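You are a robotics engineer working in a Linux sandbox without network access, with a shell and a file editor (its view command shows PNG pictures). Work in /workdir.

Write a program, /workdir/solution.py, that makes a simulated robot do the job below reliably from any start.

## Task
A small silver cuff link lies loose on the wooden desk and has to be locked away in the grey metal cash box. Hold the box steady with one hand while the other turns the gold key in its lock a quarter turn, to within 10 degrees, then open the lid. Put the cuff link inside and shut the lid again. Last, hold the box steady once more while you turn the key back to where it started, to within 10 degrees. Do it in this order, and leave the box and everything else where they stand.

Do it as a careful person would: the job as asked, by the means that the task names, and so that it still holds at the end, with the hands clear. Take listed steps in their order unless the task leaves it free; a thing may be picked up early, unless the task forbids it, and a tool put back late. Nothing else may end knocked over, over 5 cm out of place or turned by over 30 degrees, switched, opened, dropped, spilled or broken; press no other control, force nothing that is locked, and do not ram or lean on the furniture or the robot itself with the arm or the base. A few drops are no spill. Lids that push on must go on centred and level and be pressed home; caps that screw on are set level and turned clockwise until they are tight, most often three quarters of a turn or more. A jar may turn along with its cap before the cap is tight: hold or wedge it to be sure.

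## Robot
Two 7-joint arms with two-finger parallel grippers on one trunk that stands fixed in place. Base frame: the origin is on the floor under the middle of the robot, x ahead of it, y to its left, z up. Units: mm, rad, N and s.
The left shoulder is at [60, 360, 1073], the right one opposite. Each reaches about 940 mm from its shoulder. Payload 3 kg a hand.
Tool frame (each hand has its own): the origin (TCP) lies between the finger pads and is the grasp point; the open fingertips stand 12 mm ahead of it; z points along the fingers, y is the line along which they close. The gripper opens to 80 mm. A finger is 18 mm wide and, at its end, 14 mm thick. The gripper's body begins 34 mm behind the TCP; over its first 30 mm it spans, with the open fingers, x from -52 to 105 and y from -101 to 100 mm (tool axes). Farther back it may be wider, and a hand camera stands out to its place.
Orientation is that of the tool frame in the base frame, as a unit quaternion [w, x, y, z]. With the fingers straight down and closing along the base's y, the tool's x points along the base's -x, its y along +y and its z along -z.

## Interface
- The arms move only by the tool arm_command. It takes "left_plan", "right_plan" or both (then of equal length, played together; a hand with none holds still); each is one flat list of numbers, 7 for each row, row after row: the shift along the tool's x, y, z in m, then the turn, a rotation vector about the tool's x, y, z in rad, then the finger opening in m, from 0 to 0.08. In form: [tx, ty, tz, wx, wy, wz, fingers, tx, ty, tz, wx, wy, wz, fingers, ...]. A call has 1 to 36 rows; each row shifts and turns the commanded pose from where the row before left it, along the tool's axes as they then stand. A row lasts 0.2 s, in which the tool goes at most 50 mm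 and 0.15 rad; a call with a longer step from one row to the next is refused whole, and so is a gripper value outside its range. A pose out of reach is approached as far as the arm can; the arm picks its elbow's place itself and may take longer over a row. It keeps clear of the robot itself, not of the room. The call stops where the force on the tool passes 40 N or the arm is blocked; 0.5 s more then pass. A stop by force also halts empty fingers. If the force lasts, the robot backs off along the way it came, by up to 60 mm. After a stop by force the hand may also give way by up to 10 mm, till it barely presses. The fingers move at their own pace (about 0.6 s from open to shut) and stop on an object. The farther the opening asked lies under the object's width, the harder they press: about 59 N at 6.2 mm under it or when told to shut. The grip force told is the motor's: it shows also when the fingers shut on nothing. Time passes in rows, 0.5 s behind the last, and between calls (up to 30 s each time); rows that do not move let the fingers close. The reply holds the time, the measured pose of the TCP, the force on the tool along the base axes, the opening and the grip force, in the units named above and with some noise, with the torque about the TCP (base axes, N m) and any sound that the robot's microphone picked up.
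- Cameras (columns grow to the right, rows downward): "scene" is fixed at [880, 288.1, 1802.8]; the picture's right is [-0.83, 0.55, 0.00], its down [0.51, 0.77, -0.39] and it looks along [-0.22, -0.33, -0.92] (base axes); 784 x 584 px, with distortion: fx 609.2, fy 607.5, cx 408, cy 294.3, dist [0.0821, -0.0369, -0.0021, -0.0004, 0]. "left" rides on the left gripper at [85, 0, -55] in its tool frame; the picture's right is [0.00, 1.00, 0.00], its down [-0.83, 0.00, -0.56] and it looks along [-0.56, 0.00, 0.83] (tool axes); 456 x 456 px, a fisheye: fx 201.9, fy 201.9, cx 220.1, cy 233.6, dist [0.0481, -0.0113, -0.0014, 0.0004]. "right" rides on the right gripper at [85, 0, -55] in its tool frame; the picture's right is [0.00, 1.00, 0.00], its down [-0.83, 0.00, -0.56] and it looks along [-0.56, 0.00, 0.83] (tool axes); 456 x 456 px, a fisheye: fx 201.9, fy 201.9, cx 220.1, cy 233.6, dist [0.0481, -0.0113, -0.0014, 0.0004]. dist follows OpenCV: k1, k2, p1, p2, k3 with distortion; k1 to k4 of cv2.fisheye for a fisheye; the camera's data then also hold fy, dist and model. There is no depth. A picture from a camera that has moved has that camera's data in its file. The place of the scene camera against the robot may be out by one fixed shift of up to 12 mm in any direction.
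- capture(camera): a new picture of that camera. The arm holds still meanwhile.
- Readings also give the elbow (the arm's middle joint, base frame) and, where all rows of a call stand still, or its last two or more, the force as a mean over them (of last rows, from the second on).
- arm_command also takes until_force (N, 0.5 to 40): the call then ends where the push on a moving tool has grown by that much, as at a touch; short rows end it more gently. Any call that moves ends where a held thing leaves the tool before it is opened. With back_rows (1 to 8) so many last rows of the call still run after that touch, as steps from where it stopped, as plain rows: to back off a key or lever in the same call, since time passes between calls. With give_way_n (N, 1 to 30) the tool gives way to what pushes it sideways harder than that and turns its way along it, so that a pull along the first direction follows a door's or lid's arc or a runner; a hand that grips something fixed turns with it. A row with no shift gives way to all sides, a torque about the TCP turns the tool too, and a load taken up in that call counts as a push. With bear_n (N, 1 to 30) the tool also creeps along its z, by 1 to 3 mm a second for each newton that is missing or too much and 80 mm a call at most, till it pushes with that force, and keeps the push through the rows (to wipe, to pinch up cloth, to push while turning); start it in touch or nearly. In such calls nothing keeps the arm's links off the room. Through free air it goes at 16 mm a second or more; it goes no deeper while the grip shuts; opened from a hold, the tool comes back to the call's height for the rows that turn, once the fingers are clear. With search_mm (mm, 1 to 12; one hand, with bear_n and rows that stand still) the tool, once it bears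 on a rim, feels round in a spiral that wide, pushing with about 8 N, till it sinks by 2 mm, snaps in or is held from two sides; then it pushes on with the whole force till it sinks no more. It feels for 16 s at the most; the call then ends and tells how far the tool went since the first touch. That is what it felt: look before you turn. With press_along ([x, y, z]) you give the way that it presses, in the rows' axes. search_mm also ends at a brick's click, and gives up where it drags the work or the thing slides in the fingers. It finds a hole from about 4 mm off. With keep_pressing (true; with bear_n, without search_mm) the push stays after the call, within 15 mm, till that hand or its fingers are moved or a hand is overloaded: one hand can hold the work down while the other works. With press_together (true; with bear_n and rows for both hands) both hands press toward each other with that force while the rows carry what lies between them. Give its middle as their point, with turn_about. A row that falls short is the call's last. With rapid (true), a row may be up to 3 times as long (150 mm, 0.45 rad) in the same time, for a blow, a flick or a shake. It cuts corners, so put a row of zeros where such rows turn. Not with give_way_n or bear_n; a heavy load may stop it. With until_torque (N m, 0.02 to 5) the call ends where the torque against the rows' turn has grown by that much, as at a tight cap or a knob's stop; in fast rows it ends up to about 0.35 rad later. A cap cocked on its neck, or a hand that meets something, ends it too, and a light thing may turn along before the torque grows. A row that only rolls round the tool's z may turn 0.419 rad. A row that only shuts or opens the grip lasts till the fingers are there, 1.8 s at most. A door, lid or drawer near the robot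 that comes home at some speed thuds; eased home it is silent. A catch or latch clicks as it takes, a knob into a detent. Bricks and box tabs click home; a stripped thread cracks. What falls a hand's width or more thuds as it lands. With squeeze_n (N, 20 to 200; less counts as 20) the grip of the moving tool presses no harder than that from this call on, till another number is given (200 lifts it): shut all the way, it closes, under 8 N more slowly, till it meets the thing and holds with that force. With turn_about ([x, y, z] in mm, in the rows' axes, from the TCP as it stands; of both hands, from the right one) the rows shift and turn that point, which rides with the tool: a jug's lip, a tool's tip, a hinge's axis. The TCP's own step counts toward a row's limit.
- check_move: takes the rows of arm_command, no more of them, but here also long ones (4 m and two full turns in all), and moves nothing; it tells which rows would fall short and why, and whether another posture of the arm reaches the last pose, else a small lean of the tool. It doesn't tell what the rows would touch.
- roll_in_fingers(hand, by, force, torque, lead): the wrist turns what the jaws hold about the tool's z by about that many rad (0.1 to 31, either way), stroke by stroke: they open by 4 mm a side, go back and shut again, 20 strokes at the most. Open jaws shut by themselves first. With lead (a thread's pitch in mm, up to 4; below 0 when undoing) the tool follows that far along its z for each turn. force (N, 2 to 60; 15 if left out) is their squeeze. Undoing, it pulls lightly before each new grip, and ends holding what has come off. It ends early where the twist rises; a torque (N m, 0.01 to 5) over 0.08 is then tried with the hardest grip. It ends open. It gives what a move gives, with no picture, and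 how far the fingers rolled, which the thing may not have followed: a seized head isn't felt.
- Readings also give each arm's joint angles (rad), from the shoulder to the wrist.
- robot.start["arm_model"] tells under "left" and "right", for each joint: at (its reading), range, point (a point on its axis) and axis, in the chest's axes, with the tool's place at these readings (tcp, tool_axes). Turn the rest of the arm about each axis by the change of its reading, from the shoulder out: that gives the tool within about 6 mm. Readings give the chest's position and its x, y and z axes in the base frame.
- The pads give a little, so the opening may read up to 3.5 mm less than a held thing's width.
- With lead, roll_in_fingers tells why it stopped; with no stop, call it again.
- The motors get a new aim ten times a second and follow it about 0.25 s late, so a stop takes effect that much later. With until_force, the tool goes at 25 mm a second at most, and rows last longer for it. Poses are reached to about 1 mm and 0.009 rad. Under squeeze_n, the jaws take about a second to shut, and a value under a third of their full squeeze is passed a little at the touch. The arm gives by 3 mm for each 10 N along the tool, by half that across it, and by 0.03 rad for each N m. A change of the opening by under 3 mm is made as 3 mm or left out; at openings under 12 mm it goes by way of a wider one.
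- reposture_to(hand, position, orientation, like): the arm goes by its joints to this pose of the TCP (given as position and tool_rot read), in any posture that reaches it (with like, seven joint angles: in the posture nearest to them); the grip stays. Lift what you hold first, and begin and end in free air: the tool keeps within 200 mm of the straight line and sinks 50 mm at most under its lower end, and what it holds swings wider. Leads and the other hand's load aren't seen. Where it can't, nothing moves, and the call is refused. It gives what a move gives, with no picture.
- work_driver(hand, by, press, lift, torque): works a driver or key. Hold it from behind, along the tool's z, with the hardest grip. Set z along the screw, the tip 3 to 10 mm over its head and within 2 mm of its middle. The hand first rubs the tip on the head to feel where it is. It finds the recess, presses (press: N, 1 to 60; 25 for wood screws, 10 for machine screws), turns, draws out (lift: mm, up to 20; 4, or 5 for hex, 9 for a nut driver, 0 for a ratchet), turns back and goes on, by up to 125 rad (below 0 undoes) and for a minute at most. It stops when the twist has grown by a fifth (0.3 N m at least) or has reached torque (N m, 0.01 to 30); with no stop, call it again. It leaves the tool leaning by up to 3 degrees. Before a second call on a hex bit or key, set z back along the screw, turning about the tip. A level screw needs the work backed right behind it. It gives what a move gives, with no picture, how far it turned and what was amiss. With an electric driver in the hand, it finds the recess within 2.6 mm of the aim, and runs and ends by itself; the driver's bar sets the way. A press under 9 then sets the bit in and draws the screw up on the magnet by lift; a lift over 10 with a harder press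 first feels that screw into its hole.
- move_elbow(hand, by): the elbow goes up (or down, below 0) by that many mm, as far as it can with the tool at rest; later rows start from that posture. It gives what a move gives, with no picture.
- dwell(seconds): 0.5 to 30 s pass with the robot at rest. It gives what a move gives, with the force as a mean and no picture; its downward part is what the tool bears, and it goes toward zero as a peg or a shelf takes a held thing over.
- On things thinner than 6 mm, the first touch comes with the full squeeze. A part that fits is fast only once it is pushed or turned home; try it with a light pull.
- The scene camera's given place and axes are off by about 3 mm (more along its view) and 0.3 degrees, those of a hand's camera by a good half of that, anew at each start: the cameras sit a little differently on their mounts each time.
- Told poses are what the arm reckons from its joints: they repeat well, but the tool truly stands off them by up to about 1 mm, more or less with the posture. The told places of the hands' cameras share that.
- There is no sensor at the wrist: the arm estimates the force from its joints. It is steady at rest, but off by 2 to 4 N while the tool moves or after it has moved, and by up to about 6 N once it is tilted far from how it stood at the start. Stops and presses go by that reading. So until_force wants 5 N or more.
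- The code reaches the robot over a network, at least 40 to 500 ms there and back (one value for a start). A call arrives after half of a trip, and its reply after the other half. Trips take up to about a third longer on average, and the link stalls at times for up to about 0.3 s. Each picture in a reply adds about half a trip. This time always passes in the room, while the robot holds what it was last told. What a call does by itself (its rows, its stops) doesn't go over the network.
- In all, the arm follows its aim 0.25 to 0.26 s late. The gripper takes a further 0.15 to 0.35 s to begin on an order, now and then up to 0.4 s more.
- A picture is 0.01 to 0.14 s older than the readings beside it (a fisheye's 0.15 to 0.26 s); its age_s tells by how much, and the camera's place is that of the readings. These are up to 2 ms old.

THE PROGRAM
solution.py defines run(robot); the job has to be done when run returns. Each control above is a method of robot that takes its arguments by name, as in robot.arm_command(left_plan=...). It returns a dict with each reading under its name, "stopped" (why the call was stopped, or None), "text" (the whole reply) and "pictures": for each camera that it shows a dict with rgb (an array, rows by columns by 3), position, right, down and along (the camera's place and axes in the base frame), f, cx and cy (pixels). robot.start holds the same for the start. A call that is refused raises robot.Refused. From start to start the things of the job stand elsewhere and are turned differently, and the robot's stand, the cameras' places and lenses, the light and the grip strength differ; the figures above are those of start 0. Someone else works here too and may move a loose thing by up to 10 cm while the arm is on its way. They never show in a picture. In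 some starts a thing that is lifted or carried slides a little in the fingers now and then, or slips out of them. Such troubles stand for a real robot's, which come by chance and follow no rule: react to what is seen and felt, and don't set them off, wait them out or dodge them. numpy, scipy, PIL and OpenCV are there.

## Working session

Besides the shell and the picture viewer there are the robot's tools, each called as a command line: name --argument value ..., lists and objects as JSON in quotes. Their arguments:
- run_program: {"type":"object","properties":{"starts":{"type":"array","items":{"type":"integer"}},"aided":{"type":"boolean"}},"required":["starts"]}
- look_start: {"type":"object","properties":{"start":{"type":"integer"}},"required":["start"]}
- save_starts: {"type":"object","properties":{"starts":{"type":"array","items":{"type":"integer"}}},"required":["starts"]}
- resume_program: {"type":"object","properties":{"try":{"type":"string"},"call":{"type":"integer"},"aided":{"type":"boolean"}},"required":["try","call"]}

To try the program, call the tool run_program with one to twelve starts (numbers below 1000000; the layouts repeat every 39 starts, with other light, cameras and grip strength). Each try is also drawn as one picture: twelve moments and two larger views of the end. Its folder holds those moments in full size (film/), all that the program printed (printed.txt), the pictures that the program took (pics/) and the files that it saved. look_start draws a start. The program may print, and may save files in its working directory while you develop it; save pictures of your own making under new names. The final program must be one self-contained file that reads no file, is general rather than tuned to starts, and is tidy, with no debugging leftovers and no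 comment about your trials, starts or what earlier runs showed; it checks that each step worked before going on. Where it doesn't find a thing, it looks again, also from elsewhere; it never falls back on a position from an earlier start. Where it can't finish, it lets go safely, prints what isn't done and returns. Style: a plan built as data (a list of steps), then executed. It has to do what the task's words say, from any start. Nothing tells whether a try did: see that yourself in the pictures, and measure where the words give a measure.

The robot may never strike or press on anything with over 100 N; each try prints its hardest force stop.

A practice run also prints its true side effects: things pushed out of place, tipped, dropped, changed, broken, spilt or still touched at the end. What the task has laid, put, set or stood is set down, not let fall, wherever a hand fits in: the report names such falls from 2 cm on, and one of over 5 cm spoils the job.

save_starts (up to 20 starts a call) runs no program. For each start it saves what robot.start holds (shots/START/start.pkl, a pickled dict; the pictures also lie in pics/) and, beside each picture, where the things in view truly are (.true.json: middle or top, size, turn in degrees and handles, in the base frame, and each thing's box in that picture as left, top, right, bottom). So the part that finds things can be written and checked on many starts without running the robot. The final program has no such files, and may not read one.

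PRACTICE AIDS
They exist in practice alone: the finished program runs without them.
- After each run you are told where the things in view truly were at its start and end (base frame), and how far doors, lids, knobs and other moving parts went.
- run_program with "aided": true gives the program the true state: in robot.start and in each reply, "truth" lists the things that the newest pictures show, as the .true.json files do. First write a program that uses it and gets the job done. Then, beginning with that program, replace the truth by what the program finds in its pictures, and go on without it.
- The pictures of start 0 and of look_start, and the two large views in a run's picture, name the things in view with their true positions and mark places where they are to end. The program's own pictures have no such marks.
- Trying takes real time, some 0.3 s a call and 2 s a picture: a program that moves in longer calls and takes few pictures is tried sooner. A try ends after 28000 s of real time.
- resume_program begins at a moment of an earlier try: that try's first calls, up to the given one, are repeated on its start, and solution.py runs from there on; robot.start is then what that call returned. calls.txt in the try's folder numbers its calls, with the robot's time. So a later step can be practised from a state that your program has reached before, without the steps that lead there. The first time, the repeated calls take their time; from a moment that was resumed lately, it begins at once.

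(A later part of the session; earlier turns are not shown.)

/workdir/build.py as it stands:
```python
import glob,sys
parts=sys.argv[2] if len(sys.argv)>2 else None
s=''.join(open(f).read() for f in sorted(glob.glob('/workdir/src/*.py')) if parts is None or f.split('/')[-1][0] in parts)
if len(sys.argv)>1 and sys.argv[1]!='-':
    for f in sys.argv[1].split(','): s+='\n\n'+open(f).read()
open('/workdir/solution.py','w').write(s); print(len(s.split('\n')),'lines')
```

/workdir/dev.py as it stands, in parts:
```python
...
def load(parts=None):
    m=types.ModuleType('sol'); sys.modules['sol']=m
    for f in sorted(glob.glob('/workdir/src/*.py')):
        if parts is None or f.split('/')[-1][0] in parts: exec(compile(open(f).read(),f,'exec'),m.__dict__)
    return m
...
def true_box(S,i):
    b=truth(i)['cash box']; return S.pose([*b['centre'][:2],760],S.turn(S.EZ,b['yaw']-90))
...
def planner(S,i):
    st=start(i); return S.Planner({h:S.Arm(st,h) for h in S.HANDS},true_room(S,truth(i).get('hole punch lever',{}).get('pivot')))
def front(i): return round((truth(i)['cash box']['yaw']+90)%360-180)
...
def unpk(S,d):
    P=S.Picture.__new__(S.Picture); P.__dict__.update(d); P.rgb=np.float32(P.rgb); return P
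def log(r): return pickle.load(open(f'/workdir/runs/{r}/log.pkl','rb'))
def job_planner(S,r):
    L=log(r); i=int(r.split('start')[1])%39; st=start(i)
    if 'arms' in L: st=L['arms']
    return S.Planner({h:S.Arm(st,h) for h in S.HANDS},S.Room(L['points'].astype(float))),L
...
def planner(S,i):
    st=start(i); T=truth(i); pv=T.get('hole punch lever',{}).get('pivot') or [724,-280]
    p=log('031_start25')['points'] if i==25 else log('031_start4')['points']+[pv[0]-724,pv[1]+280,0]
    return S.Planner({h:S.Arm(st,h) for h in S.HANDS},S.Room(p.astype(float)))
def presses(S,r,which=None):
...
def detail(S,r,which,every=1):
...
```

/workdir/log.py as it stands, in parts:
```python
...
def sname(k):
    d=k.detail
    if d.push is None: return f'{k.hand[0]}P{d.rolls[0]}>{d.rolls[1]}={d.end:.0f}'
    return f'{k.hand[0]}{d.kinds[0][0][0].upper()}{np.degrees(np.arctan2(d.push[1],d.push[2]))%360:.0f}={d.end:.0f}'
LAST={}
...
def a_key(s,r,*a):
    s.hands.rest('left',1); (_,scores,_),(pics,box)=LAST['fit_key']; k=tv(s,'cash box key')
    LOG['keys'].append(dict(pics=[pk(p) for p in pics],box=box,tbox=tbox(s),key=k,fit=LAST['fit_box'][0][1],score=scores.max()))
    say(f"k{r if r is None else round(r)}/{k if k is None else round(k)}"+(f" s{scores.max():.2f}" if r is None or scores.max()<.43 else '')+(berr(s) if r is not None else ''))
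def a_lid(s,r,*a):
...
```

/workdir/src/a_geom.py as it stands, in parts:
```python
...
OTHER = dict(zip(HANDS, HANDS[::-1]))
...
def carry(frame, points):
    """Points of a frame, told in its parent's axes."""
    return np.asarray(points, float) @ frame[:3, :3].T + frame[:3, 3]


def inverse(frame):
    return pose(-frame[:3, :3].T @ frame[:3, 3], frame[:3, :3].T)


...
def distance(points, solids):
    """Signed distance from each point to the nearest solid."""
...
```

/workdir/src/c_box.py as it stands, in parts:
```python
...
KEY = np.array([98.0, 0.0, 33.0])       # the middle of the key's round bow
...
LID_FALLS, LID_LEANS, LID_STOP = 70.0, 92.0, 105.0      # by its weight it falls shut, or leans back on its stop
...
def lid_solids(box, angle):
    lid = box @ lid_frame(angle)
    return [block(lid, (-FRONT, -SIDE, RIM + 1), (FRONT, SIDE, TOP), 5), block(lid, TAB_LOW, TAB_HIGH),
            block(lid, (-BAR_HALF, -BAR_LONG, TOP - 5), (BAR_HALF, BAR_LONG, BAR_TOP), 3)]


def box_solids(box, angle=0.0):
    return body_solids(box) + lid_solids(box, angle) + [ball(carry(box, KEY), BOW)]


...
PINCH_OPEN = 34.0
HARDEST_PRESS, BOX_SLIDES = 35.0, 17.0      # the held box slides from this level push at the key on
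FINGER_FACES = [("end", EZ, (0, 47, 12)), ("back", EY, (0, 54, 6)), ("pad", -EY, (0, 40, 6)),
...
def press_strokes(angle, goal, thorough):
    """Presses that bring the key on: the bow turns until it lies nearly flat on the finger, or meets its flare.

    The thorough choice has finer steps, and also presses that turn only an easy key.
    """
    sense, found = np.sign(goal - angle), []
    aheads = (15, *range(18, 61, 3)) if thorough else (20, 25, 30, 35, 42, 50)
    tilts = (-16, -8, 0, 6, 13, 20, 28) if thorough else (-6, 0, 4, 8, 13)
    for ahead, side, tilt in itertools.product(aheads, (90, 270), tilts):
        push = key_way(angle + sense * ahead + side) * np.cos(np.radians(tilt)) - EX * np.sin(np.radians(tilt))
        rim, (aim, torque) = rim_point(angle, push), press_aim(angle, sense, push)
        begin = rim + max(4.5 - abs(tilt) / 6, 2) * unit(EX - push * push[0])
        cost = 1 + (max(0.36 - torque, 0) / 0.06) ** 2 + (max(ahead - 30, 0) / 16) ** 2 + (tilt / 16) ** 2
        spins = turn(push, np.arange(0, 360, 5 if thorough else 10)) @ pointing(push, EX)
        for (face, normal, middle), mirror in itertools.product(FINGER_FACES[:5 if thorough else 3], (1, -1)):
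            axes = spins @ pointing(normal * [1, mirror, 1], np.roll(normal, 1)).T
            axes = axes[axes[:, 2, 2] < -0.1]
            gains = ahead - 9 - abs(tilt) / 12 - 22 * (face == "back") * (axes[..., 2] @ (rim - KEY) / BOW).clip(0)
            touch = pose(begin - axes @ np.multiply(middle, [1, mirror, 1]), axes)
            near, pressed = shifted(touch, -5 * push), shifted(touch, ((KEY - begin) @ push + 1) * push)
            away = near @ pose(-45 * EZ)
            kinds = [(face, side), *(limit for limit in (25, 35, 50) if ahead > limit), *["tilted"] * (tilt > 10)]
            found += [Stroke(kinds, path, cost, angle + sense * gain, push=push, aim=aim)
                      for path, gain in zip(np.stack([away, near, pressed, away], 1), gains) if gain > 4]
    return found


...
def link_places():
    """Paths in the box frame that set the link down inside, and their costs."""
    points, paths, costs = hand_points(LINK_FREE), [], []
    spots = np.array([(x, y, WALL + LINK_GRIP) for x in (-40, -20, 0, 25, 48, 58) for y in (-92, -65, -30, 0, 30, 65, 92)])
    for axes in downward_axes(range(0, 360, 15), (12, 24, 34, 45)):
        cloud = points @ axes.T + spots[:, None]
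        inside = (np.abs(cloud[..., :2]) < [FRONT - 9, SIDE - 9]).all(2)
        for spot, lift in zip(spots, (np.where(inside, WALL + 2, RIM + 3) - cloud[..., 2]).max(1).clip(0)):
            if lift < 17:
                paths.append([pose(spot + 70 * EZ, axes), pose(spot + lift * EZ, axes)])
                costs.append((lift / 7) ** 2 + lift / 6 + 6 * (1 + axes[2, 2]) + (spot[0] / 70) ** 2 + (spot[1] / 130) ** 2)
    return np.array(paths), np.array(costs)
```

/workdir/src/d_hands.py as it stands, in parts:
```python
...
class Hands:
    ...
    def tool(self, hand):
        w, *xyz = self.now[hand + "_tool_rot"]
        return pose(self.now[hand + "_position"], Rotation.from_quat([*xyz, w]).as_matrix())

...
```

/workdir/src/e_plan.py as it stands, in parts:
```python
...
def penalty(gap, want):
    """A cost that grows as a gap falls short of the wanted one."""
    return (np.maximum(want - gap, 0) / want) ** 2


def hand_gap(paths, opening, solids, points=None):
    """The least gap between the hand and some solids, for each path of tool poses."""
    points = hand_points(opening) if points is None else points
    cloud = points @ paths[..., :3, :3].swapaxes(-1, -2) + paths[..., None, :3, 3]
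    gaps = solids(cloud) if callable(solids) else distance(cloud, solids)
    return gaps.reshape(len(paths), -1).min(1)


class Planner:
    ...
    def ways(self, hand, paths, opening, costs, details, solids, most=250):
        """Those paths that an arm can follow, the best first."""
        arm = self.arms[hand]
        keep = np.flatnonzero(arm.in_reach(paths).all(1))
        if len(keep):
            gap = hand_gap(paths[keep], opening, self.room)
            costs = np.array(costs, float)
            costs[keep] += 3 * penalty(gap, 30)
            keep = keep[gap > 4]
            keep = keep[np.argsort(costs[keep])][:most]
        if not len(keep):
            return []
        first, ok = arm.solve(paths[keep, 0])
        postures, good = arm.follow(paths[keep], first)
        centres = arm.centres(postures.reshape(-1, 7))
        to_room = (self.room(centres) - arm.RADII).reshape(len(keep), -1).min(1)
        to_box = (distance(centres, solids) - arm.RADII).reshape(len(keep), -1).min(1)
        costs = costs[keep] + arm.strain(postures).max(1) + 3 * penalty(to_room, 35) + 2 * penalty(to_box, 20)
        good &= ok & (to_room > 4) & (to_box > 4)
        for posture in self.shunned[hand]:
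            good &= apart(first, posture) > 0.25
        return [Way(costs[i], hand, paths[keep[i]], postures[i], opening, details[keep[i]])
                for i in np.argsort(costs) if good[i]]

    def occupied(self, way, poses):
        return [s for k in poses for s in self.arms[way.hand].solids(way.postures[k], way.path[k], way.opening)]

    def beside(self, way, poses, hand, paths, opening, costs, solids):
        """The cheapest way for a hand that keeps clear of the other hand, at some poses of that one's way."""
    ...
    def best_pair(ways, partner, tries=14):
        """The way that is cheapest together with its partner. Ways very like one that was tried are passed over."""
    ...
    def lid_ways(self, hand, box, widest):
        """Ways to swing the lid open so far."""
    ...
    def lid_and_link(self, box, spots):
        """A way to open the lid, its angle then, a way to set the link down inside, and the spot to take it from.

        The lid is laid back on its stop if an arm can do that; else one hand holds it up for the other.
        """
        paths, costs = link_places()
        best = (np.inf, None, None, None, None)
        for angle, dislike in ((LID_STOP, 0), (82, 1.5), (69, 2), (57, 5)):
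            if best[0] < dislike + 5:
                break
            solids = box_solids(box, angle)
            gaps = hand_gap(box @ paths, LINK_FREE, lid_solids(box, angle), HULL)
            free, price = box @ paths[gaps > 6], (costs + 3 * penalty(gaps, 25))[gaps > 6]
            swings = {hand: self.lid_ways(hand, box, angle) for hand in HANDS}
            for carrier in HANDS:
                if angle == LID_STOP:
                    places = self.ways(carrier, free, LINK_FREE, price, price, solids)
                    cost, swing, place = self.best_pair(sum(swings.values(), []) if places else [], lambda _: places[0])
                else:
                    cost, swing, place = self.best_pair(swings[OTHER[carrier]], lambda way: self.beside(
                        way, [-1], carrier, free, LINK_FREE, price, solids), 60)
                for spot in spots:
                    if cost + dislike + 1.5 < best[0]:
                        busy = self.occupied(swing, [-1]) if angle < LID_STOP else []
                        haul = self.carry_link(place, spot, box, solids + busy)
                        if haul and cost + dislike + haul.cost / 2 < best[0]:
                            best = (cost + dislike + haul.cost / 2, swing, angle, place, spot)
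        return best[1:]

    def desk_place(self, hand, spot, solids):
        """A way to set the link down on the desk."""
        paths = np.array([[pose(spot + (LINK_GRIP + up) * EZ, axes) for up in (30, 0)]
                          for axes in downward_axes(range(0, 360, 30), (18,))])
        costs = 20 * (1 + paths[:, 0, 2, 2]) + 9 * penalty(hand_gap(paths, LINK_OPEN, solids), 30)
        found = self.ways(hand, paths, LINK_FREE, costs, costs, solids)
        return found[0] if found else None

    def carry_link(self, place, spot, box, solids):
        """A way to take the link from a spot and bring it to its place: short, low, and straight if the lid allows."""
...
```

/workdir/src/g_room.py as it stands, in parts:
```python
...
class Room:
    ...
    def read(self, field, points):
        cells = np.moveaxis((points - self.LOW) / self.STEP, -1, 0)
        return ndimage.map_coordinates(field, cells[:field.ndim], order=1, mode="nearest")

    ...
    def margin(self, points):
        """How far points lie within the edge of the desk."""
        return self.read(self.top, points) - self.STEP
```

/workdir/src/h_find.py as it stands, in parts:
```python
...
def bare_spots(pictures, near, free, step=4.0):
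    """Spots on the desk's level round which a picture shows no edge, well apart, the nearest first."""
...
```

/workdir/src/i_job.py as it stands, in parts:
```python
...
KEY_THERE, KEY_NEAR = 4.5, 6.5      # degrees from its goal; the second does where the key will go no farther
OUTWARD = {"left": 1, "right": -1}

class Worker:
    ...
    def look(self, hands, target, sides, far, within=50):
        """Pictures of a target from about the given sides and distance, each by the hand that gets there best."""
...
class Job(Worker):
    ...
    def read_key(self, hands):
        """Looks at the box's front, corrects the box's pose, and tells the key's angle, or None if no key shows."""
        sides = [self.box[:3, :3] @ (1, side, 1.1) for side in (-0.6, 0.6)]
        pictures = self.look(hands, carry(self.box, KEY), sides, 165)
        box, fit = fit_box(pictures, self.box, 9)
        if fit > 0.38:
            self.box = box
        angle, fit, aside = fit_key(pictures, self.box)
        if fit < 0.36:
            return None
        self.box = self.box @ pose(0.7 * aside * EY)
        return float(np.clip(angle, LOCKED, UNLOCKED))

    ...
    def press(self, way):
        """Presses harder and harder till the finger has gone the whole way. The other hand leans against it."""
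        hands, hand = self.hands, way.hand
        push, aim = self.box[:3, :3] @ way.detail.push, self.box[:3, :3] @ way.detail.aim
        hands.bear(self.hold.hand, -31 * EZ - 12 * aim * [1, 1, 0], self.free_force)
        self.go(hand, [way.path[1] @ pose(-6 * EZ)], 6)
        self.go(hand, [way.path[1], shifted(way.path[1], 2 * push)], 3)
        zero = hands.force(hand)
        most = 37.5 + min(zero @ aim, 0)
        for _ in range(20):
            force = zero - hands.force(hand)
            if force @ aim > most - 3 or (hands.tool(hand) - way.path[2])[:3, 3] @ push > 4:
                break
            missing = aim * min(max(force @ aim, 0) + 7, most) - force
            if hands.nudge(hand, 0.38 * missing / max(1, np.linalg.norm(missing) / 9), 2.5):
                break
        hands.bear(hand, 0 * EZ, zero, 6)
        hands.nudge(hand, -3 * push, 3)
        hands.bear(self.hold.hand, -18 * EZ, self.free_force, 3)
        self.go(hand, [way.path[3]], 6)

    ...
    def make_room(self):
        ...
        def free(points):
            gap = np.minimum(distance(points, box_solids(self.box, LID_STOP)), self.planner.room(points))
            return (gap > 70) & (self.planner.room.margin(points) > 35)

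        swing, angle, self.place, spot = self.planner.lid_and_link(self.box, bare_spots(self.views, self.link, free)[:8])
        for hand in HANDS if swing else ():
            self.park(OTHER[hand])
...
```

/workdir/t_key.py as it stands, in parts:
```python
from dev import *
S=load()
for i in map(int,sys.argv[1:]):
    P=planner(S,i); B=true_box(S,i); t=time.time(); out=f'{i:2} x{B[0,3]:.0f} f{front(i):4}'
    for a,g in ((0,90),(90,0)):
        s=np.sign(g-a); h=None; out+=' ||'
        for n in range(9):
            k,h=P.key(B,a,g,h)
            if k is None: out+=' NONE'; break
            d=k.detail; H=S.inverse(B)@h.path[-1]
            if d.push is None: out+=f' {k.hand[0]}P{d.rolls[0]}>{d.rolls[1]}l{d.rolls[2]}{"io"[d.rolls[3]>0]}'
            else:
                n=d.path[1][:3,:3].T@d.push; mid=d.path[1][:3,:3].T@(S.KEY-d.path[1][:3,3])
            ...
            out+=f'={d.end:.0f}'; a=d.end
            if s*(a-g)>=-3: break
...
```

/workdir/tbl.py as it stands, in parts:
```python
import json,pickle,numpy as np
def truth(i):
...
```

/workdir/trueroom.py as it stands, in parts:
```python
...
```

```bash
cd /workdir; python3 - <<'EOF'
p='/workdir/src/i_job.py'; s=open(p).read()
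s=s.replace('''(1, side, 1.1) for side in (-0.6, 0.6)]
        pictures = self.look(hands, carry(self.box, KEY), sides, 165)
''','''(1, side, 0.85) for side in (-0.65, 0.65)]
        pictures = self.look(hands, carry(self.box, KEY), sides, 130)
        if not pictures:
            return None
''')
s=s.replace("        if fit < 0.36:\n","        if fit < 0.4:\n")
s=s.replace('''        most = 37.5 + min(zero @ aim, 0)
        for _ in range(20):
            force = zero - hands.force(hand)
            if force @ aim > most - 3 or (hands.tool(hand) - way.path[2])[:3, 3] @ push > 4:
                break
            missing = aim * min(max(force @ aim, 0) + 7, most) - force
''','''        for _ in range(24):
            force, spare = zero - hands.force(hand), FORCE_STOP - 1 - np.linalg.norm(hands.force(hand))
            if spare < 1.8 or (hands.tool(hand) - way.path[2])[:3, 3] @ push > 4:
                break
            missing = aim * (max(force @ aim, 0) + min(spare, 7)) - force
''')
s=s.replace('''OUTWARD = {''','''FORCE_STOP = 40.0                   # the robot stops a move at this force; presses stay below it
OUTWARD = {''')
open(p,'w').write(s)
p='/workdir/src/c_box.py'; s=open(p).read()
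s=s.replace("HARDEST_PRESS, BOX_SLIDES = 35.0, 17.0 ","HARDEST_PRESS, BOX_SLIDES = 36.0, 19.0 ")
s=s.replace('''kinds = [(face, side), *(limit''','''kinds = ["press", (face, side), *(limit''')
s=s.replace("max(0.36 - torque, 0)","max(0.37 - torque, 0)")
open(p,'w').write(s)
p='/workdir/src/e_plan.py'; s=open(p).read()
s=s.replace("costs[keep] += 3 * penalty(gap, 30)\n","costs[keep] += 2 * penalty(gap, 32) + 12 * penalty(gap, 20)\n")
open(p,'w').write(s)
for p in ('/workdir/log.py','/workdir/t_key.py'):
    s=open(p).read(); s=s.replace("d.kinds[0][0][0]","d.kinds[1][0][0]").replace("scores.max()<.43","scores.max()<.5"); open(p,'w').write(s)
EOF
cat t_lid.py; cat > t_tmp.py <<'EOF'
from dev import *
S=load()
P,L=job_planner(S,'033_start9'); J=L['job']; B=J['box']; views=[unpk(S,e['pics'][-1]) for e in L['links'][:2]]
def free(p): return (np.minimum(S.distance(p,S.box_solids(B,105)),P.room(p))>70)&(P.room.margin(p)>35)
spots=S.bare_spots(views,J['link'],free); print(J['link'].round(),np.round(spots)[:,:2].tolist())
for a in (105,82,69,57): print(a,{h:[(w.detail.width,round(w.cost,1)) for w in P.lid_ways(h,B,a)[:2]] for h in S.HANDS})
t=time.time(); r=P.lid_and_link(B,spots[:8]); print(r[0] and (r[0].hand,r[0].detail.width,r[1],r[2].hand,r[3]),time.time()-t)
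EOF
python3 t_tmp.py
```

```text
from dev import *
S=load()
for i in map(int,sys.argv[1:]):
    P=planner(S,i); B=true_box(S,i); t=time.time(); out=f'{i} f{front(i)}'; c=np.array([*truth(i)['cuff link']['centre'][:2],760.])
    w,a,p,s=P.lid_and_link(B,[c])
    if not w:
        w,a,p,s=P.lid_and_link(B,[np.array([670,y,760.]) for y in (200,270,340,410)]); out+=' moved'
    if w:
        h=P.carry_link(p,s,B,S.box_solids(B,a)+(P.occupied(w,[-1]) if a<100 else []))
        out+=f' {w.hand[0]}{ {8:"H",70:"T",None:"K"}[w.detail.width]}{a:.0f}c{w.cost:.0f} {p.hand[0]}{p.cost:.0f} h{h.cost:.0f} lift{p.path[1,2,3]-784.5:.0f} top{h.path[:,2,3].max()-760:.0f}'
    print(out,f'{time.time()-t:.0f}s',end=' | ',flush=True)
[698. 381. 760.] [[652.0, 399.0], [676.0, 331.0], [756.0, 379.0], [676.0, 467.0], [680.0, 259.0], [756.0, 267.0], [752.0, 515.0], [656.0, 535.0], [648.0, 195.0], [660.0, 607.0], [936.0, 275.0], [900.0, 211.0], [648.0, 15.0], [696.0, -37.0], [1084.0, 591.0], [1148.0, 383.0], [1136.0, 539.0], [1076.0, 751.0], [992.0, -61.0], [1144.0, 723.0], [1124.0, 803.0], [1144.0, -21.0]]
105 {'left': [], 'right': []}
82 {'left': [], 'right': []}
69 {'left': [(None, np.float64(3.3)), (None, np.float64(3.3))], 'right': [(np.float64(70.0), np.float64(4.6)), (np.float64(70.0), np.float64(4.6))]}
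57 {'left': [(np.float64(70.0), np.float64(1.8)), (np.float64(70.0), np.float64(1.8))], 'right': [(np.float64(70.0), np.float64(1.6)), (np.float64(70.0), np.float64(2.0))]}
None 7.781065225601196
```

View /workdir/shots/9/pics/000_scene.png

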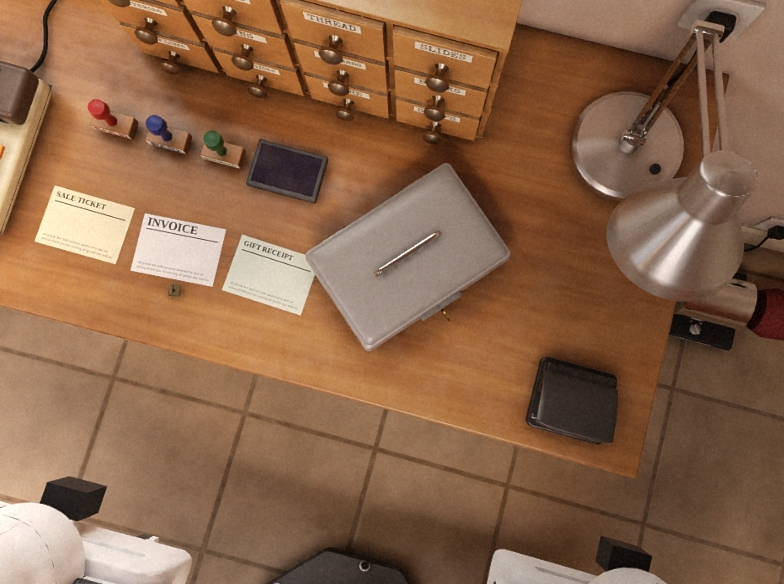

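```bash
cd /workdir; cat > t_tmp.py <<'EOF'
from dev import *
S=load()
P,L=job_planner(S,'033_start9'); J=L['job']; B=J['box']; views=[unpk(S,e['pics'][-1]) for e in L['links'][:2]]
def free(p): return (np.minimum(S.distance(p,S.box_solids(B,105)),P.room(p))>70)&(P.room.margin(p)>35)
spots=[s for s in S.bare_spots(views,B[:3,3],free) if s[0]<850]; print(np.round(spots)[:,:2].tolist())
paths,costs=S.link_places()
for a in (69,57):
    solids=S.box_solids(B,a); gaps=S.hand_gap(B@paths,S.LINK_FREE,S.lid_solids(B,a),S.HULL); fr,price=B@paths[gaps>6],(costs+3*S.penalty(gaps,25))[gaps>6]
    for c in S.HANDS:
        cost,sw,pl=P.best_pair(P.lid_ways(S.OTHER[c],B,a),lambda way:P.beside(way,[-1],c,fr,S.LINK_FREE,price,solids),60)
        print(a,c,round(cost,1),sw and (sw.detail.width,sw.cost.round(1),S.carry(S.inverse(B),pl.path[1][:3,3]).round()))
        if sw: print('   ',[(lambda h:h and round(float(h.cost)))(P.carry_link(pl,s,B,solids+P.occupied(sw,[-1]))) for s in spots])
EOF
time python3 t_tmp.py
```

```text
[[774.0, -95.0], [690.0, -23.0], [678.0, 177.0], [826.0, -143.0], [702.0, -95.0], [754.0, 257.0], [678.0, 249.0], [818.0, -231.0], [678.0, 321.0], [770.0, 369.0], [654.0, 405.0], [674.0, 473.0]]
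69 left inf None
69 right 10.6 (None, np.float64(3.4), array([58., 30., 37.]))
    [3, 2, 7, 11, 4, None, None, 9, None, None, None, None]
57 left inf None
57 right 6.2 (8.0, np.float64(1.9), array([ 48., -30.,  31.]))
    [4, 3, 7, 12, 5, None, None, 10, None, None, None, None]
real	0m19.045s
user	0m27.312s
sys	0m0.686s
```

```bash
cd /workdir; python3 - <<'EOF'
p='/workdir/src/i_job.py'; s=open(p).read()
s=s.replace('''            return (gap > 70) & (self.planner.room.margin(points) > 35)

        swing, angle, self.place, spot = self.planner.lid_and_link(self.box, bare_spots(self.views, self.link, free)[:8])
''','''            return (gap > 70) & (self.planner.room.margin(points) > 35) & (points[..., 0] < HANDY)

        spots = bare_spots(self.views, self.box[:3, 3], free)[:14]
        spots.sort(key=lambda spot: np.linalg.norm(spot - self.link))
        swing, angle, self.place, spot = self.planner.lid_and_link(self.box, spots)
''')
s=s.replace('''OUTWARD = {''','''HANDY = 810.0                       # up to this x the arms reach straight down to the desk
OUTWARD = {''')
open(p,'w').write(s)
p='/workdir/src/e_plan.py'; s=open(p).read()
s=s.replace('''                for spot in spots:
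                    if cost + dislike + 1.5 < best[0]:
                        busy = self.occupied(swing, [-1]) if angle < LID_STOP else []
                        haul = self.carry_link(place, spot, box, solids + busy)
                        if haul and cost + dislike + haul.cost / 2 < best[0]:
                            best = (cost + dislike + haul.cost / 2, swing, angle, place, spot)
''','''                for spot in spots:
                    total = cost + dislike + np.linalg.norm(spot - spots[0]) / 150
                    if total + 1.5 < best[0]:
                        busy = self.occupied(swing, [-1]) if angle < LID_STOP else []
                        haul = self.carry_link(place, spot, box, solids + busy)
                        if haul and total + haul.cost / 2 < best[0]:
                            best = (total + haul.cost / 2, swing, angle, place, spot)
''')
s=s.replace('''        The lid is laid back on its stop if an arm can do that; else one hand holds it up for the other.
''','''        The lid is laid back on its stop if an arm can do that; else one hand holds it up for the other.
        Of the spots, those near the first are preferred.
''')
open(p,'w').write(s)
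EOF
cat > t_tmp.py <<'EOF'
from dev import *
S=load()
for r in sys.argv[1:]:
    P,L=job_planner(S,r); J=L['job']; B=J['box']; views=[unpk(S,e['pics'][-1]) for e in L['links'][:2]]; link=np.array([*L['links'][0]['true']['centre'][:2],760.])
    def free(p): return (np.minimum(S.distance(p,S.box_solids(B,105)),P.room(p))>70)&(P.room.margin(p)>35)&(p[...,0]<810)
    spots=S.bare_spots(views,B[:3,3],free)[:14]; spots.sort(key=lambda s:np.linalg.norm(s-link)); t=time.time()
    w,a,p,s=P.lid_and_link(B,spots); print(r,len(spots),w and (w.hand,w.detail.width,a,p.hand,s),round(time.time()-t))
    for h in S.HANDS:
        sol=S.box_solids(B); pl=P.desk_place(h,s,sol); way=pl and P.carry_link(pl,link,B,sol); print(h,way and (round(way.cost,1),way.path[1::2,:3,3].round().astype(int).tolist()))
EOF
python3 t_tmp.py 033_start9 033_start6
```

```text
033_start9 10 ('left', 8.0, 57, 'right', array([690.02096222, -22.87672602, 760.        ])) 9
left (np.float64(3.1), [[699, 382, 780], [698, 353, 794], [697, 295, 794], [696, 237, 845], [695, 180, 890], [693, 122, 890], [692, 64, 890], [691, 6, 881], [690, -23, 780]])
right None
033_start6 10 ('left', 8.0, 105.0, 'left', array([751.10056523, 365.58232387, 760.        ])) 4
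left (np.float64(1.1), [[697, 232, 780], [701, 242, 794], [709, 261, 794], [716, 280, 794], [724, 299, 794], [732, 318, 794], [740, 337, 801], [747, 356, 810], [751, 366, 780]])
right None
```

```bash
cd /workdir; cat > t_tmp.py <<'EOF'
from dev import *
S=load()
src=open('src/c_box.py').read()
exec(src.replace('lift < 17','lift < 34'),S.__dict__)
for i in map(int,sys.argv[1:]):
  P=planner(S,i); B=true_box(S,i); c=np.array([*truth(i)['cuff link']['centre'][:2],760.]); print(i,B[:3,3],front(i),c)
  paths,costs=S.link_places(); print(len(paths))
  for a in (105,82,69,57,48):
    solids=S.box_solids(B,a); gaps=S.hand_gap(B@paths,S.LINK_FREE,S.lid_solids(B,a),S.HULL); fr,price=B@paths[gaps>6],(costs+3*S.penalty(gaps,25))[gaps>6]
    for h in S.HANDS:
        W=P.lid_ways(S.OTHER[h],B,a); pls=P.ways(h,fr,30,price,price,solids)
        cost,sw,pl=P.best_pair(W,lambda way:P.beside(way,[-1],h,fr,S.LINK_FREE,price,solids),60)
        print(a,'carrier',h,len(W),len(pls),round(cost,1),sw and (sw.detail.width,sw.cost.round(1),S.carry(S.inverse(B),pl.path[1][:3,3]).round()))
        if sw: print('   ',[(lambda h:h and round(float(h.cost)))(P.carry_link(pl,s,B,solids+P.occupied(sw,[-1]))) for s in [c]])
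EOF
time python3 t_tmp.py 14; python3 t_key.py 14 34
```

```text
14 [866.  -5. 760.] 68 [684. 196. 760.]
11497
105 carrier left 0 241 inf None
105 carrier right 0 41 inf None
82 carrier left 0 134 inf None
82 carrier right 2 1 inf None
69 carrier left 0 33 inf None
69 carrier right 2 0 inf None
57 carrier left 3 6 15.5 (8.0, np.float64(1.9), array([48., 65., 44.]))
    [3]
57 carrier right 5 0 inf None
48 carrier left 5 1 32.7 (8.0, np.float64(1.9), array([58., 65., 57.]))
    [4]
48 carrier right 5 0 inf None
14 x866 f  68 || lF138t13T26=38 lB153t8T36=53 lB158t6T36=59 lE191t8T32=91 || lP321t-0T16=60 lP315t-0T18=54 lB282t-0T14=21 lE249t13T17=-11 10s
34 x733 f  39 || lP20>30l20i=30 lB155t8T34=55 lE180t8T34=81 lE201t8T35=101 || lB145t-0T36=78 lP35>15l20i=15 lP5>5l10i=5 lE233t8T25=-27 10s
real	0m7.724s
user	0m9.099s
sys	0m0.732s
```

```bash
cd /workdir; sed -i 's/if lift < 17:/if lift < 22:/' src/c_box.py; python3 build.py log.py
```

```text
1793 lines
```

run_program --starts '[9,14,12,34,27,22]' --aided true

```text
start 9: the program ran to its end; ended at 907 s after 556 calls; force stops 0; side effects: cuff link was let fall 2 cm into its place; picture: runs/034_start9/film.png
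truly, at the start (base frame, mm): cash box middle [831.0, 55.0, 787.0], turned -41.0 degrees; cash box key middle [767.0, -18.0, 793.0], turned to 0.0 degrees (shut 0.0, open 90.0); cash box lid middle [829.0, 53.0, 837.0], turned to -0.0 degrees (shut 0.0, open 105.0); cuff link middle [699.0, 382.0, 768.0], turned -171.0 degrees; hole punch lever middle [685.0, -230.0, 818.0], turned to -0.0 degrees (shut 0.0, open 16.0); hole punch middle [695.0, -230.0, 779.0], turned -90.0 degrees
truly, at the end (base frame, mm): cash box middle [834.0, 58.0, 787.0], turned -41.0 degrees; cash box key middle [770.0, -16.0, 793.0], turned to 0.0 degrees (shut 0.0, open 90.0); cash box lid middle [832.0, 56.0, 837.0], turned to -0.0 degrees (shut 0.0, open 105.0); cuff link middle [780.0, 96.0, 773.0], turned 61.0 degrees; hole punch lever middle [685.0, -230.0, 818.0], turned to -0.0 degrees (shut 0.0, open 16.0)
truly, parts that move: cash box key turns from 0 (shut) to 90 (open) degrees: 0 at the start, 0 to 90 on the way, 0 at the end; cash box lid turns from 0 (shut) to 105 (open) degrees: -0 at the start, -0 to 70.9 on the way, -0 at the end; hole punch lever turns from 0 (shut) to 16 (open) degrees: -0 at the start, -0 to -0 on the way, -0 at the end; adding machine plus key slides from 0 (shut) to 4 (open) mm: -0 at the start, -0 to -0 on the way, -0 at the end; adding machine minus key slides from 0 (shut) to 4 (open) mm: -0 at the start, -0 to -0 on the way, -0 at the end; adding machine times key slides from 0 (shut) to 4 (open) mm: -0 at the start, -0 to -0 on the way, -0 at the end; adding machine clear key slides from 0 (shut) to 4 (open) mm: -0 at the start, -0 to -0 on the way, -0 at the end; adding machine three key slides from 0 (shut) to 4 (open) mm: -0 at the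 start, -0 to -0 on the way, -0 at the end
L5 47@-6,-5 11|L5 21@-5,-14 9|L3 30@-1,-1 3|k0/0|h|rP25>25=25|w2|k25/25(-3,0,0)|h|rB145=46|k43/41(-4,1,0)|h|rE168=69|k66/66|h|rE198=98|k67/68|h|rP-30>-15=82|w21|k78/79|rP-30>-10=98|w21|k90/90|[600s]|rK69 l|lid69/70.8(3,0,-0)|top94|L1 13@4,1|w17|lid0/-0.0(3,0,-0)|[715s]|k90/90|h|rP30>-30=30|w19|k30/28|h|rP15>-5=-5|w2|k0/0|[907s]|The cuff link is locked away.

start 14: the program ran to its end; ended at 663 s after 441 calls; force stops 1, the hardest at 119 N; side effects: none; picture: runs/034_start14/film.png
truly, at the start (base frame, mm): cash box middle [866.0, -5.0, 786.0], turned 158.0 degrees; cash box key middle [903.0, 85.0, 793.0], turned to 0.0 degrees (shut 0.0, open 90.0); cash box lid middle [867.0, -3.0, 836.0], turned to -0.0 degrees (shut 0.0, open 105.0); cuff link middle [684.0, 196.0, 768.0], turned -38.0 degrees; hole punch lever middle [685.0, -280.0, 818.0], turned to -0.0 degrees (shut 0.0, open 16.0); hole punch middle [695.0, -280.0, 779.0], turned -90.0 degrees
truly, at the end (base frame, mm): cash box middle [867.0, -11.0, 787.0], turned 154.0 degrees; cash box key middle [909.0, 77.0, 793.0], turned to 87.3 degrees (shut 0.0, open 90.0); cash box lid middle [868.0, -9.0, 836.0], turned to -0.0 degrees (shut 0.0, open 105.0); hole punch lever middle [685.0, -280.0, 818.0], turned to -0.0 degrees (shut 0.0, open 16.0)
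truly, parts that move: cash box key turns from 0 (shut) to 90 (open) degrees: 0 at the start, 0 to 87.9 on the way, 87.3 at the end; cash box lid turns from 0 (shut) to 105 (open) degrees: -0 at the start, -0 to 56 on the way, -0 at the end; hole punch lever turns from 0 (shut) to 16 (open) degrees: -0 at the start, -0 to -0 on the way, -0 at the end; old cards drawer slides from 0 (shut) to 150 (open) mm: 0 at the start, 0 to 0 on the way, 0 at the end; spare drawer slides from 0 (shut) to 150 (open) mm: 0 at the start, 0 to 0 on the way, 0 at the end; pins drawer slides from 0 (shut) to 150 (open) mm: 0 at the start, 0 to 0 on the way, 0 at the end; adding machine plus key slides from 0 (shut) to 4 (open) mm: -0 at the start, -0 to -0 on the way, -0 at the end; desk lamp switch slides from 0 (shut) to 2 (open) mm: -0 at the start, -0 to -0 on the way, -0 at the end
L5 42@-7,1 13|L5 30@-5,-7 14|L3 34@-2,-1 2|kNone/0 s0.27|k0/0|h|lF138=38|k11/8|lB149=50|k54/56|h|lB164=65|k76/76|lE193=93|k87/88|[428s]|rH57 l|w7|lid57/55.7|top94|L1 44@0,4|w17|lid0/-0.0|[533s]|k87/88|h|lP322=61|k86/87|Trying to turn the key back: no arm reaches the key
Trying to turn the key back: no arm reaches the key
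Trying to turn the key back: no arm reaches the key
Trying to turn the key back: no arm reaches the key
[662s]|Not done: turn the key back; clear the hands

start 12: the program ran to its end; ended at 1446 s after 838 calls; force stops 2, the hardest at 40 N; side effects: none; picture: runs/034_start12/film.png
truly, at the start (base frame, mm): cash box middle [841.0, 75.0, 786.0], turned -4.0 degrees; cash box key middle [835.0, -22.0, 793.0], turned to 0.0 degrees (shut 0.0, open 90.0); cash box lid middle [841.0, 73.0, 836.0], turned to -0.0 degrees (shut 0.0, open 105.0); cuff link middle [624.0, 204.0, 768.0], turned 157.0 degrees; hole punch lever middle [685.0, -230.0, 818.0], turned to -0.0 degrees (shut 0.0, open 16.0); hole punch middle [695.0, -230.0, 779.0], turned -90.0 degrees
truly, at the end (base frame, mm): cash box middle [844.0, 78.0, 787.0], turned -2.0 degrees; cash box key middle [841.0, -19.0, 793.0], turned to 0.0 degrees (shut 0.0, open 90.0); cash box lid middle [844.0, 76.0, 836.0], turned to -0.0 degrees (shut 0.0, open 105.0); hole punch lever middle [685.0, -230.0, 818.0], turned to -0.0 degrees (shut 0.0, open 16.0)
truly, parts that move: cash box key turns from 0 (shut) to 90 (open) degrees: 0 at the start, 0 to 90 on the way, 0 at the end; cash box lid turns from 0 (shut) to 105 (open) degrees: -0 at the start, -0 to 105 on the way, -0 at the end; hole punch lever turns from 0 (shut) to 16 (open) degrees: -0 at the start, -0 to -0 on the way, -0 at the end; slides drawer slides from 0 (shut) to 150 (open) mm: 0 at the start, 0 to 0 on the way, 0 at the end; blocks drawer slides from 0 (shut) to 150 (open) mm: 0 at the start, 0 to 0 on the way, 0 at the end; stamps drawer slides from 0 (shut) to 150 (open) mm: 0 at the start,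 0 to 0 on the way, 0 at the end; top drawer slides from 0 (shut) to 315 (open) mm: 0 at the start, 0 to 0 on the way, 0 at the end; thread drawer slides from 0 (shut) to 150 (open) mm: 0 at the start, 0 to 0 on the way, 0 at the end
L5 45@-3,-0 15|L5 26@-1,-1 11|L3 44@1,-2 2|k1/0(-3,1,-0)|h|rB126=27|k33/32|h|rE148=48|k42/41(-3,0,-0)|h|rE174=74|k44/43|h|rE149=49|k45/44(-3,1,0)|h|rE170=70|k56/55(-3,1,0)|rP-35>-25=66|w21|k66/65(-3,1,-0)|h|rP-30>-15=81|w21|k80/80|rP-25>-10=95|w21|k89/90|[852s]|lH105 l|w7|lid105/105.0(5,2,0)|top94|L1 34@-0,-4|w17|w8|lid0/-0.0|[985s]|k90/90(-3,0,-1)|h|rE150=70|k89/90|h|rE154=74|k74/72(-3,1,-1)|h|rP-10>-25=59|w21|k62/60(-3,1,-1)|rP-10>-25=47|w20|k47/45(-3,2,-1)|rP-10>-25=32|w5|k2/0(-3,1,-0)|[1445s]|The cuff link is locked away.

start 34: the program ran to its end; ended at 642 s after 440 calls; force stops 1, the hardest at 40 N; side effects: none; picture: runs/034_start34/film.png
truly, at the start (base frame, mm): cash box middle [733.0, 40.0, 786.0], turned 129.0 degrees; cash box key middle [809.0, 101.0, 793.0], turned to 0.0 degrees (shut 0.0, open 90.0); cash box lid middle [735.0, 41.0, 836.0], turned to -0.0 degrees (shut 0.0, open 105.0); cuff link middle [702.0, 489.0, 768.0], turned -98.0 degrees; hole punch lever middle [685.0, -230.0, 818.0], turned to -0.0 degrees (shut 0.0, open 16.0)
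truly, at the end (base frame, mm): cash box middle [737.0, 38.0, 787.0], turned 128.0 degrees; cash box key middle [814.0, 98.0, 793.0], turned to 0.0 degrees (shut 0.0, open 90.0); cash box lid middle [739.0, 39.0, 836.0], turned to -0.0 degrees (shut 0.0, open 105.0); hole punch lever middle [685.0, -230.0, 818.0], turned to -0.0 degrees (shut 0.0, open 16.0)
truly, parts that move: cash box key turns from 0 (shut) to 90 (open) degrees: 0 at the start, 0 to 90 on the way, 0 at the end; cash box lid turns from 0 (shut) to 105 (open) degrees: -0 at the start, -0 to 105 on the way, -0 at the end; hole punch lever turns from 0 (shut) to 16 (open) degrees: -0 at the start, -0 to -0 on the way, -0 at the end; adding machine plus key slides from 0 (shut) to 4 (open) mm: -0 at the start, -0 to -0 on the way, -0 at the end; adding machine minus key slides from 0 (shut) to 4 (open) mm: -0 at the start, -0 to -0 on the way, -0 at the end; adding machine times key slides from 0 (shut) to 4 (open) mm: -0 at the start, -0 to -0 on the way, -0 at the end; adding machine clear key slides from 0 (shut) to 4 (open) mm: -0 at the start, -0 to -0 on the way, -0 at the end; adding machine three key slides from 0 (shut) to 4 (open) mm: -0 at the start, -0 to -0 on the way, -0 at the end
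L5 43@-8,-7 12|L5 13@254,-80 11|L3 37@-3,-0 3|kNone/0 s0.31|k0/0|h|lP20>30=30|w2|k30/30|lB155=55|k61/62|lE186=87|k89/90|[298s]|lH105 l|w8|lid105/105.0(4,-0,0)|top94|L1 45@-8,-4|w17|w8|lid0/-0.0|[416s]|k88/90|h|lB143=76|k67/68|h|lP25>10=10|w2|k11/11|lE251=-10|k2/0|[642s]|The cuff link is locked away.

start 27: the program ran to its end; ended at 133 s after 77 calls; force stops 0; side effects: none; picture: runs/034_start27/film.png
truly, at the start (base frame, mm): cash box middle [791.0, 97.0, 787.0], turned 102.0 degrees; cash box key middle [886.0, 118.0, 794.0], turned to 0.0 degrees (shut 0.0, open 90.0); cash box lid middle [793.0, 97.0, 837.0], turned to -0.0 degrees (shut 0.0, open 105.0); cuff link middle [668.0, 236.0, 768.0], turned -177.0 degrees; hole punch lever middle [735.0, -230.0, 818.0], turned to -0.0 degrees (shut 0.0, open 16.0)
truly, at the end (base frame, mm): cash box middle [791.0, 97.0, 787.0], turned 102.0 degrees; cash box key middle [886.0, 118.0, 794.0], turned to 0.0 degrees (shut 0.0, open 90.0); cash box lid middle [793.0, 97.0, 837.0], turned to -0.0 degrees (shut 0.0, open 105.0); cuff link middle [668.0, 236.0, 768.0], turned -177.0 degrees
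truly, parts that move: cash box key turns from 0 (shut) to 90 (open) degrees: 0 at the start, 0 to 0 on the way, 0 at the end; cash box lid turns from 0 (shut) to 105 (open) degrees: -0 at the start, -0 to -0 on the way, -0 at the end; hole punch lever turns from 0 (shut) to 16 (open) degrees: -0 at the start, -0 to -0 on the way, -0 at the end; adding machine plus key slides from 0 (shut) to 4 (open) mm: -0 at the start, -0 to -0 on the way, -0 at the end; adding machine minus key slides from 0 (shut) to 4 (open) mm: -0 at the start, -0 to -0 on the way, -0 at the end; adding machine times key slides from 0 (shut) to 4 (open) mm: -0 at the start, -0 to -0 on the way, -0 at the end; adding machine clear key slides from 0 (shut) to 4 (open) mm: -0 at the start, -0 to -0 on the way, -0 at the end; adding machine three key slides from 0 (shut) to 4 (open) mm: -0 at the start, -0 to -0 on the way, -0 at the end
L5 40@-2,-0 13|L5 33@-4,-7 14|L3 26@3,-1|kNone/0 s0.28|k0/0|Trying to turn the key a quarter turn: no arm reaches the key
Trying to turn the key a quarter turn: no arm reaches the key
Trying to turn the key a quarter turn: no arm reaches the key
Trying to turn the key a quarter turn: no arm reaches the key
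[114s]|[133s]|Not done: turn the key a quarter turn; open the lid; put the cuff link in the box; shut the lid; find the key again; turn the key back; clear the hands

start 22: the program ran to its end; ended at 620 s after 405 calls; force stops 0; side effects: none; picture: runs/034_start22/film.png
truly, at the start (base frame, mm): cash box middle [756.0, 36.0, 786.0], turned -2.0 degrees; cash box key middle [753.0, -61.0, 793.0], turned to 0.0 degrees (shut 0.0, open 90.0); cash box lid middle [756.0, 34.0, 836.0], turned to -0.0 degrees (shut 0.0, open 105.0); cuff link middle [741.0, 167.0, 768.0], turned -44.0 degrees; hole punch lever middle [735.0, -280.0, 818.0], turned to -0.0 degrees (shut 0.0, open 16.0); hole punch middle [745.0, -280.0, 779.0], turned -90.0 degrees
truly, at the end (base frame, mm): cash box middle [759.0, 38.0, 787.0], turned -2.0 degrees; cash box key middle [755.0, -60.0, 793.0], turned to 0.0 degrees (shut 0.0, open 90.0); cash box lid middle [759.0, 36.0, 836.0], turned to -0.0 degrees (shut 0.0, open 105.0)
truly, parts that move: cash box key turns from 0 (shut) to 90 (open) degrees: 0 at the start, 0 to 90 on the way, 0 at the end; cash box lid turns from 0 (shut) to 105 (open) degrees: -0 at the start, -0 to 105 on the way, -0 at the end; hole punch lever turns from 0 (shut) to 16 (open) degrees: -0 at the start, -0 to -0 on the way, -0 at the end; adding machine plus key slides from 0 (shut) to 4 (open) mm: -0 at the start, -0 to -0 on the way, -0 at the end; adding machine minus key slides from 0 (shut) to 4 (open) mm: -0 at the start, -0 to -0 on the way, -0 at the end; lipsticks drawer slides from 0 (shut) to 150 (open) mm: 0 at the start, 0 to 0 on the way, 0 at the end; pins drawer slides from 0 (shut) to 150 (open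) mm: 0 at the start, 0 to 0 on the way, 0 at the end; spare drawer slides from 0 (shut) to 150 (open) mm: 0 at the start, 0 to 0 on the way, 0 at the end
L5 27@-7,1 13|L5 10@265,183 9|L3 50@-0,-1 4|k0/0|h|rP20>25=25|w2|k26/25(-3,-0,-0)|h|rE158=58|k70/67|rE195=96|k90/90|[294s]|lH105 l|top220|L1 24@0,-2|w18|L3 46@1,1|w8|lid105/105.0(3,0,1)|top94|L1|Trying to put the cuff link in the box: the cuff link has gone from its place
in0|L3 32@2,3 3|top94|L1 31@1,-2|w16|w8|lid0/-0.0(0,-3,-0)|[518s]|k89/90(-4,-2,1)|h|rP25>-25=39|w20|k0/0(-3,-0,-1)|[620s]|The cuff link is locked away.
```

```bash
cd /workdir; python3 -c "
from dev import *
S=load()
for r in ('034_start14','034_start12','034_start34'):
  T=log(r)['trace']
  for n,e in enumerate(T,1):
    if e.get('stopped') and 'passed' in e['stopped']:
        print(r,n,e['t'],e['who'],e['hand'],e['stopped'][:260])
        if '14' in r:
          for x in T[n-5:n+3]: print('   ',x['who'][:3],x['hand'],x.get('t'),np.round(x['left_contact_force']),np.round(x['right_contact_force']),np.round(x['left_position']),np.round(x['left_joint angles'],2))
presses(S,'034_start14'); presses(S,'034_start12')
"
```

```text
034_start14 413 609.6 ['move', 'nudge', 'bear', 'press'] left stopped in row 2 (right hand): the force on the tool passed its limit at 119 N (the readings are from after the stop); the commanded pose is now the measured one
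    ['move', 'nudge', 'press'] left 605.0 [ -7.   2. -17.] [ 1. -6. 32.] [914.  82. 833.] [0.17 1.39 0.33 0.71 0.7  0.4  0.48]
    ['move', 'nudge', 'press'] left 606.0 [ -4.   1. -18.] [-1. -8. 33.] [914.  81. 836.] [0.17 1.39 0.32 0.71 0.7  0.39 0.48]
    ['move', 'nudge', 'press'] left 607.1 [ -6.   1. -18.] [ 2. -9. 34.] [917.  80. 838.] [0.18 1.4  0.31 0.67 0.68 0.42 0.51]
    ['move', 'nudge', 'press'] left 608.1 [ -6.   2. -19.] [  1. -10.  34.] [917.  79. 839.] [0.18 1.41 0.31 0.66 0.68 0.42 0.52]
    ['move', 'nudge', 'bear'] left 609.6 [ 2. -1.  2.] [-1. -1.  0.] [922.  80. 854.] [0.18 1.39 0.32 0.67 0.69 0.4  0.5 ]
    ['move', 'nudge', 'press'] left 611.2 [ 2. -2.  2.] [-0. -2.  0.] [920.  80. 851.] [0.17 1.38 0.33 0.7  0.7  0.39 0.48]
    ['move', 'nudge', 'bear'] right 612.3 [ 1. -2.  2.] [-3. -1.  8.] [920.  81. 852.] [0.17 1.38 0.33 0.7  0.7  0.39 0.48]
    ['move', 'nudge', 'bear'] right 613.3 [ 1. -2.  2.] [-2. -0. 12.] [920.  81. 852.] [0.17 1.38 0.33 0.7  0.7  0.39 0.48]
034_start12 103 167.1 ['move', 'nudge', 'press', 'turn_key'] right stopped in row 1 (right hand): the force on the tool passed its limit at 40 N (the readings are from after the stop); the commanded pose is now the measured one
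034_start12 696 1187.0 ['move', 'nudge', 'press', 'turn_key'] right stopped in row 1 (right hand): the force on the tool passed its limit at 40 N (the readings are from after the stop); the commanded pose is now the measured one
034_start34 413 602.5 ['move', 'nudge', 'press', 'turn_key'] left stopped in row 1 (left hand): the force on the tool passed its limit at 40 N (the readings are from after the stop); the commanded pose is now the measured one
0 p [-7, 27, -21] hold [7, -13, -30] at [25. 39.] slip 0,0,0.0 key 0>8
1 p [-4, 26, -26] hold [2, -8, -27] at [26. 39.] slip 0,0,0.0 key 8>56
2 p [-2, 20, -30] hold [-2, -4, -27] at [-27.  40.] slip 0,0,0.0 key 56>76
3 p [-8, -1, -36] hold [1, 2, -25] at [-27.  40.] slip 0,0,0.0 key 76>88
4 p [-1, -7, 20] hold [9, 5, -34] at [-30.  38.] slip -4,-4,-4.0 key 88>87
0 p [-3, 29, -19] hold [-1, -13, -28] at [ 21. -39.] slip -1,4,2.0 key 0>32
1 p [-11, 29, -21] hold [-1, -13, -26] at [ -4. -19.] slip -0,1,0.0 key 32>41
2 p [-9, 15, -35] hold [1, -7, -28] at [-3. 21.] slip 0,0,0.0 key 41>43
3 p [0, 13, -23] hold [1, -11, -27] at [ -3. -61.] slip 0,0,0.0 key 43>44
4 p [-7, 16, -32] hold [1, -12, -27] at [-28. -19.] slip 0,0,0.0 key 44>55
5 P [1, -3, -1] hold [2, 1, -18] at [-28. -19.] slip 0,0,0.0 key 55>65
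6 P [-1, -4, 0] hold [-1, 0, -15] at [ 22. -39.] slip 0,0,0.0 key 65>80
7 P [-2, 5, -2] hold [-1, -1, -14] at [ 22. -39.] slip 0,0,0.0 key 80>90
8 p [-8, 13, -36] hold [1, -6, -28] at [ -4. -20.] slip 0,0,0.0 key 90>90
9 p [-6, 8, -33] hold [0, -4, -30] at [ -3. -39.] slip 0,0,0.0 key 90>72
10 P [3, -3, -2] hold [0, -2, -18] at [ 21. -40.] slip 0,0,0.0 key 72>60
11 P [-1, -2, 1] hold [0, -1, -18] at [ 21. -40.] slip 0,0,0.0 key 60>45
12 P [2, -10, 0] hold [0, 2, -18] at [ 21. -39.] slip 1,0,-1.0 key 45>0
```

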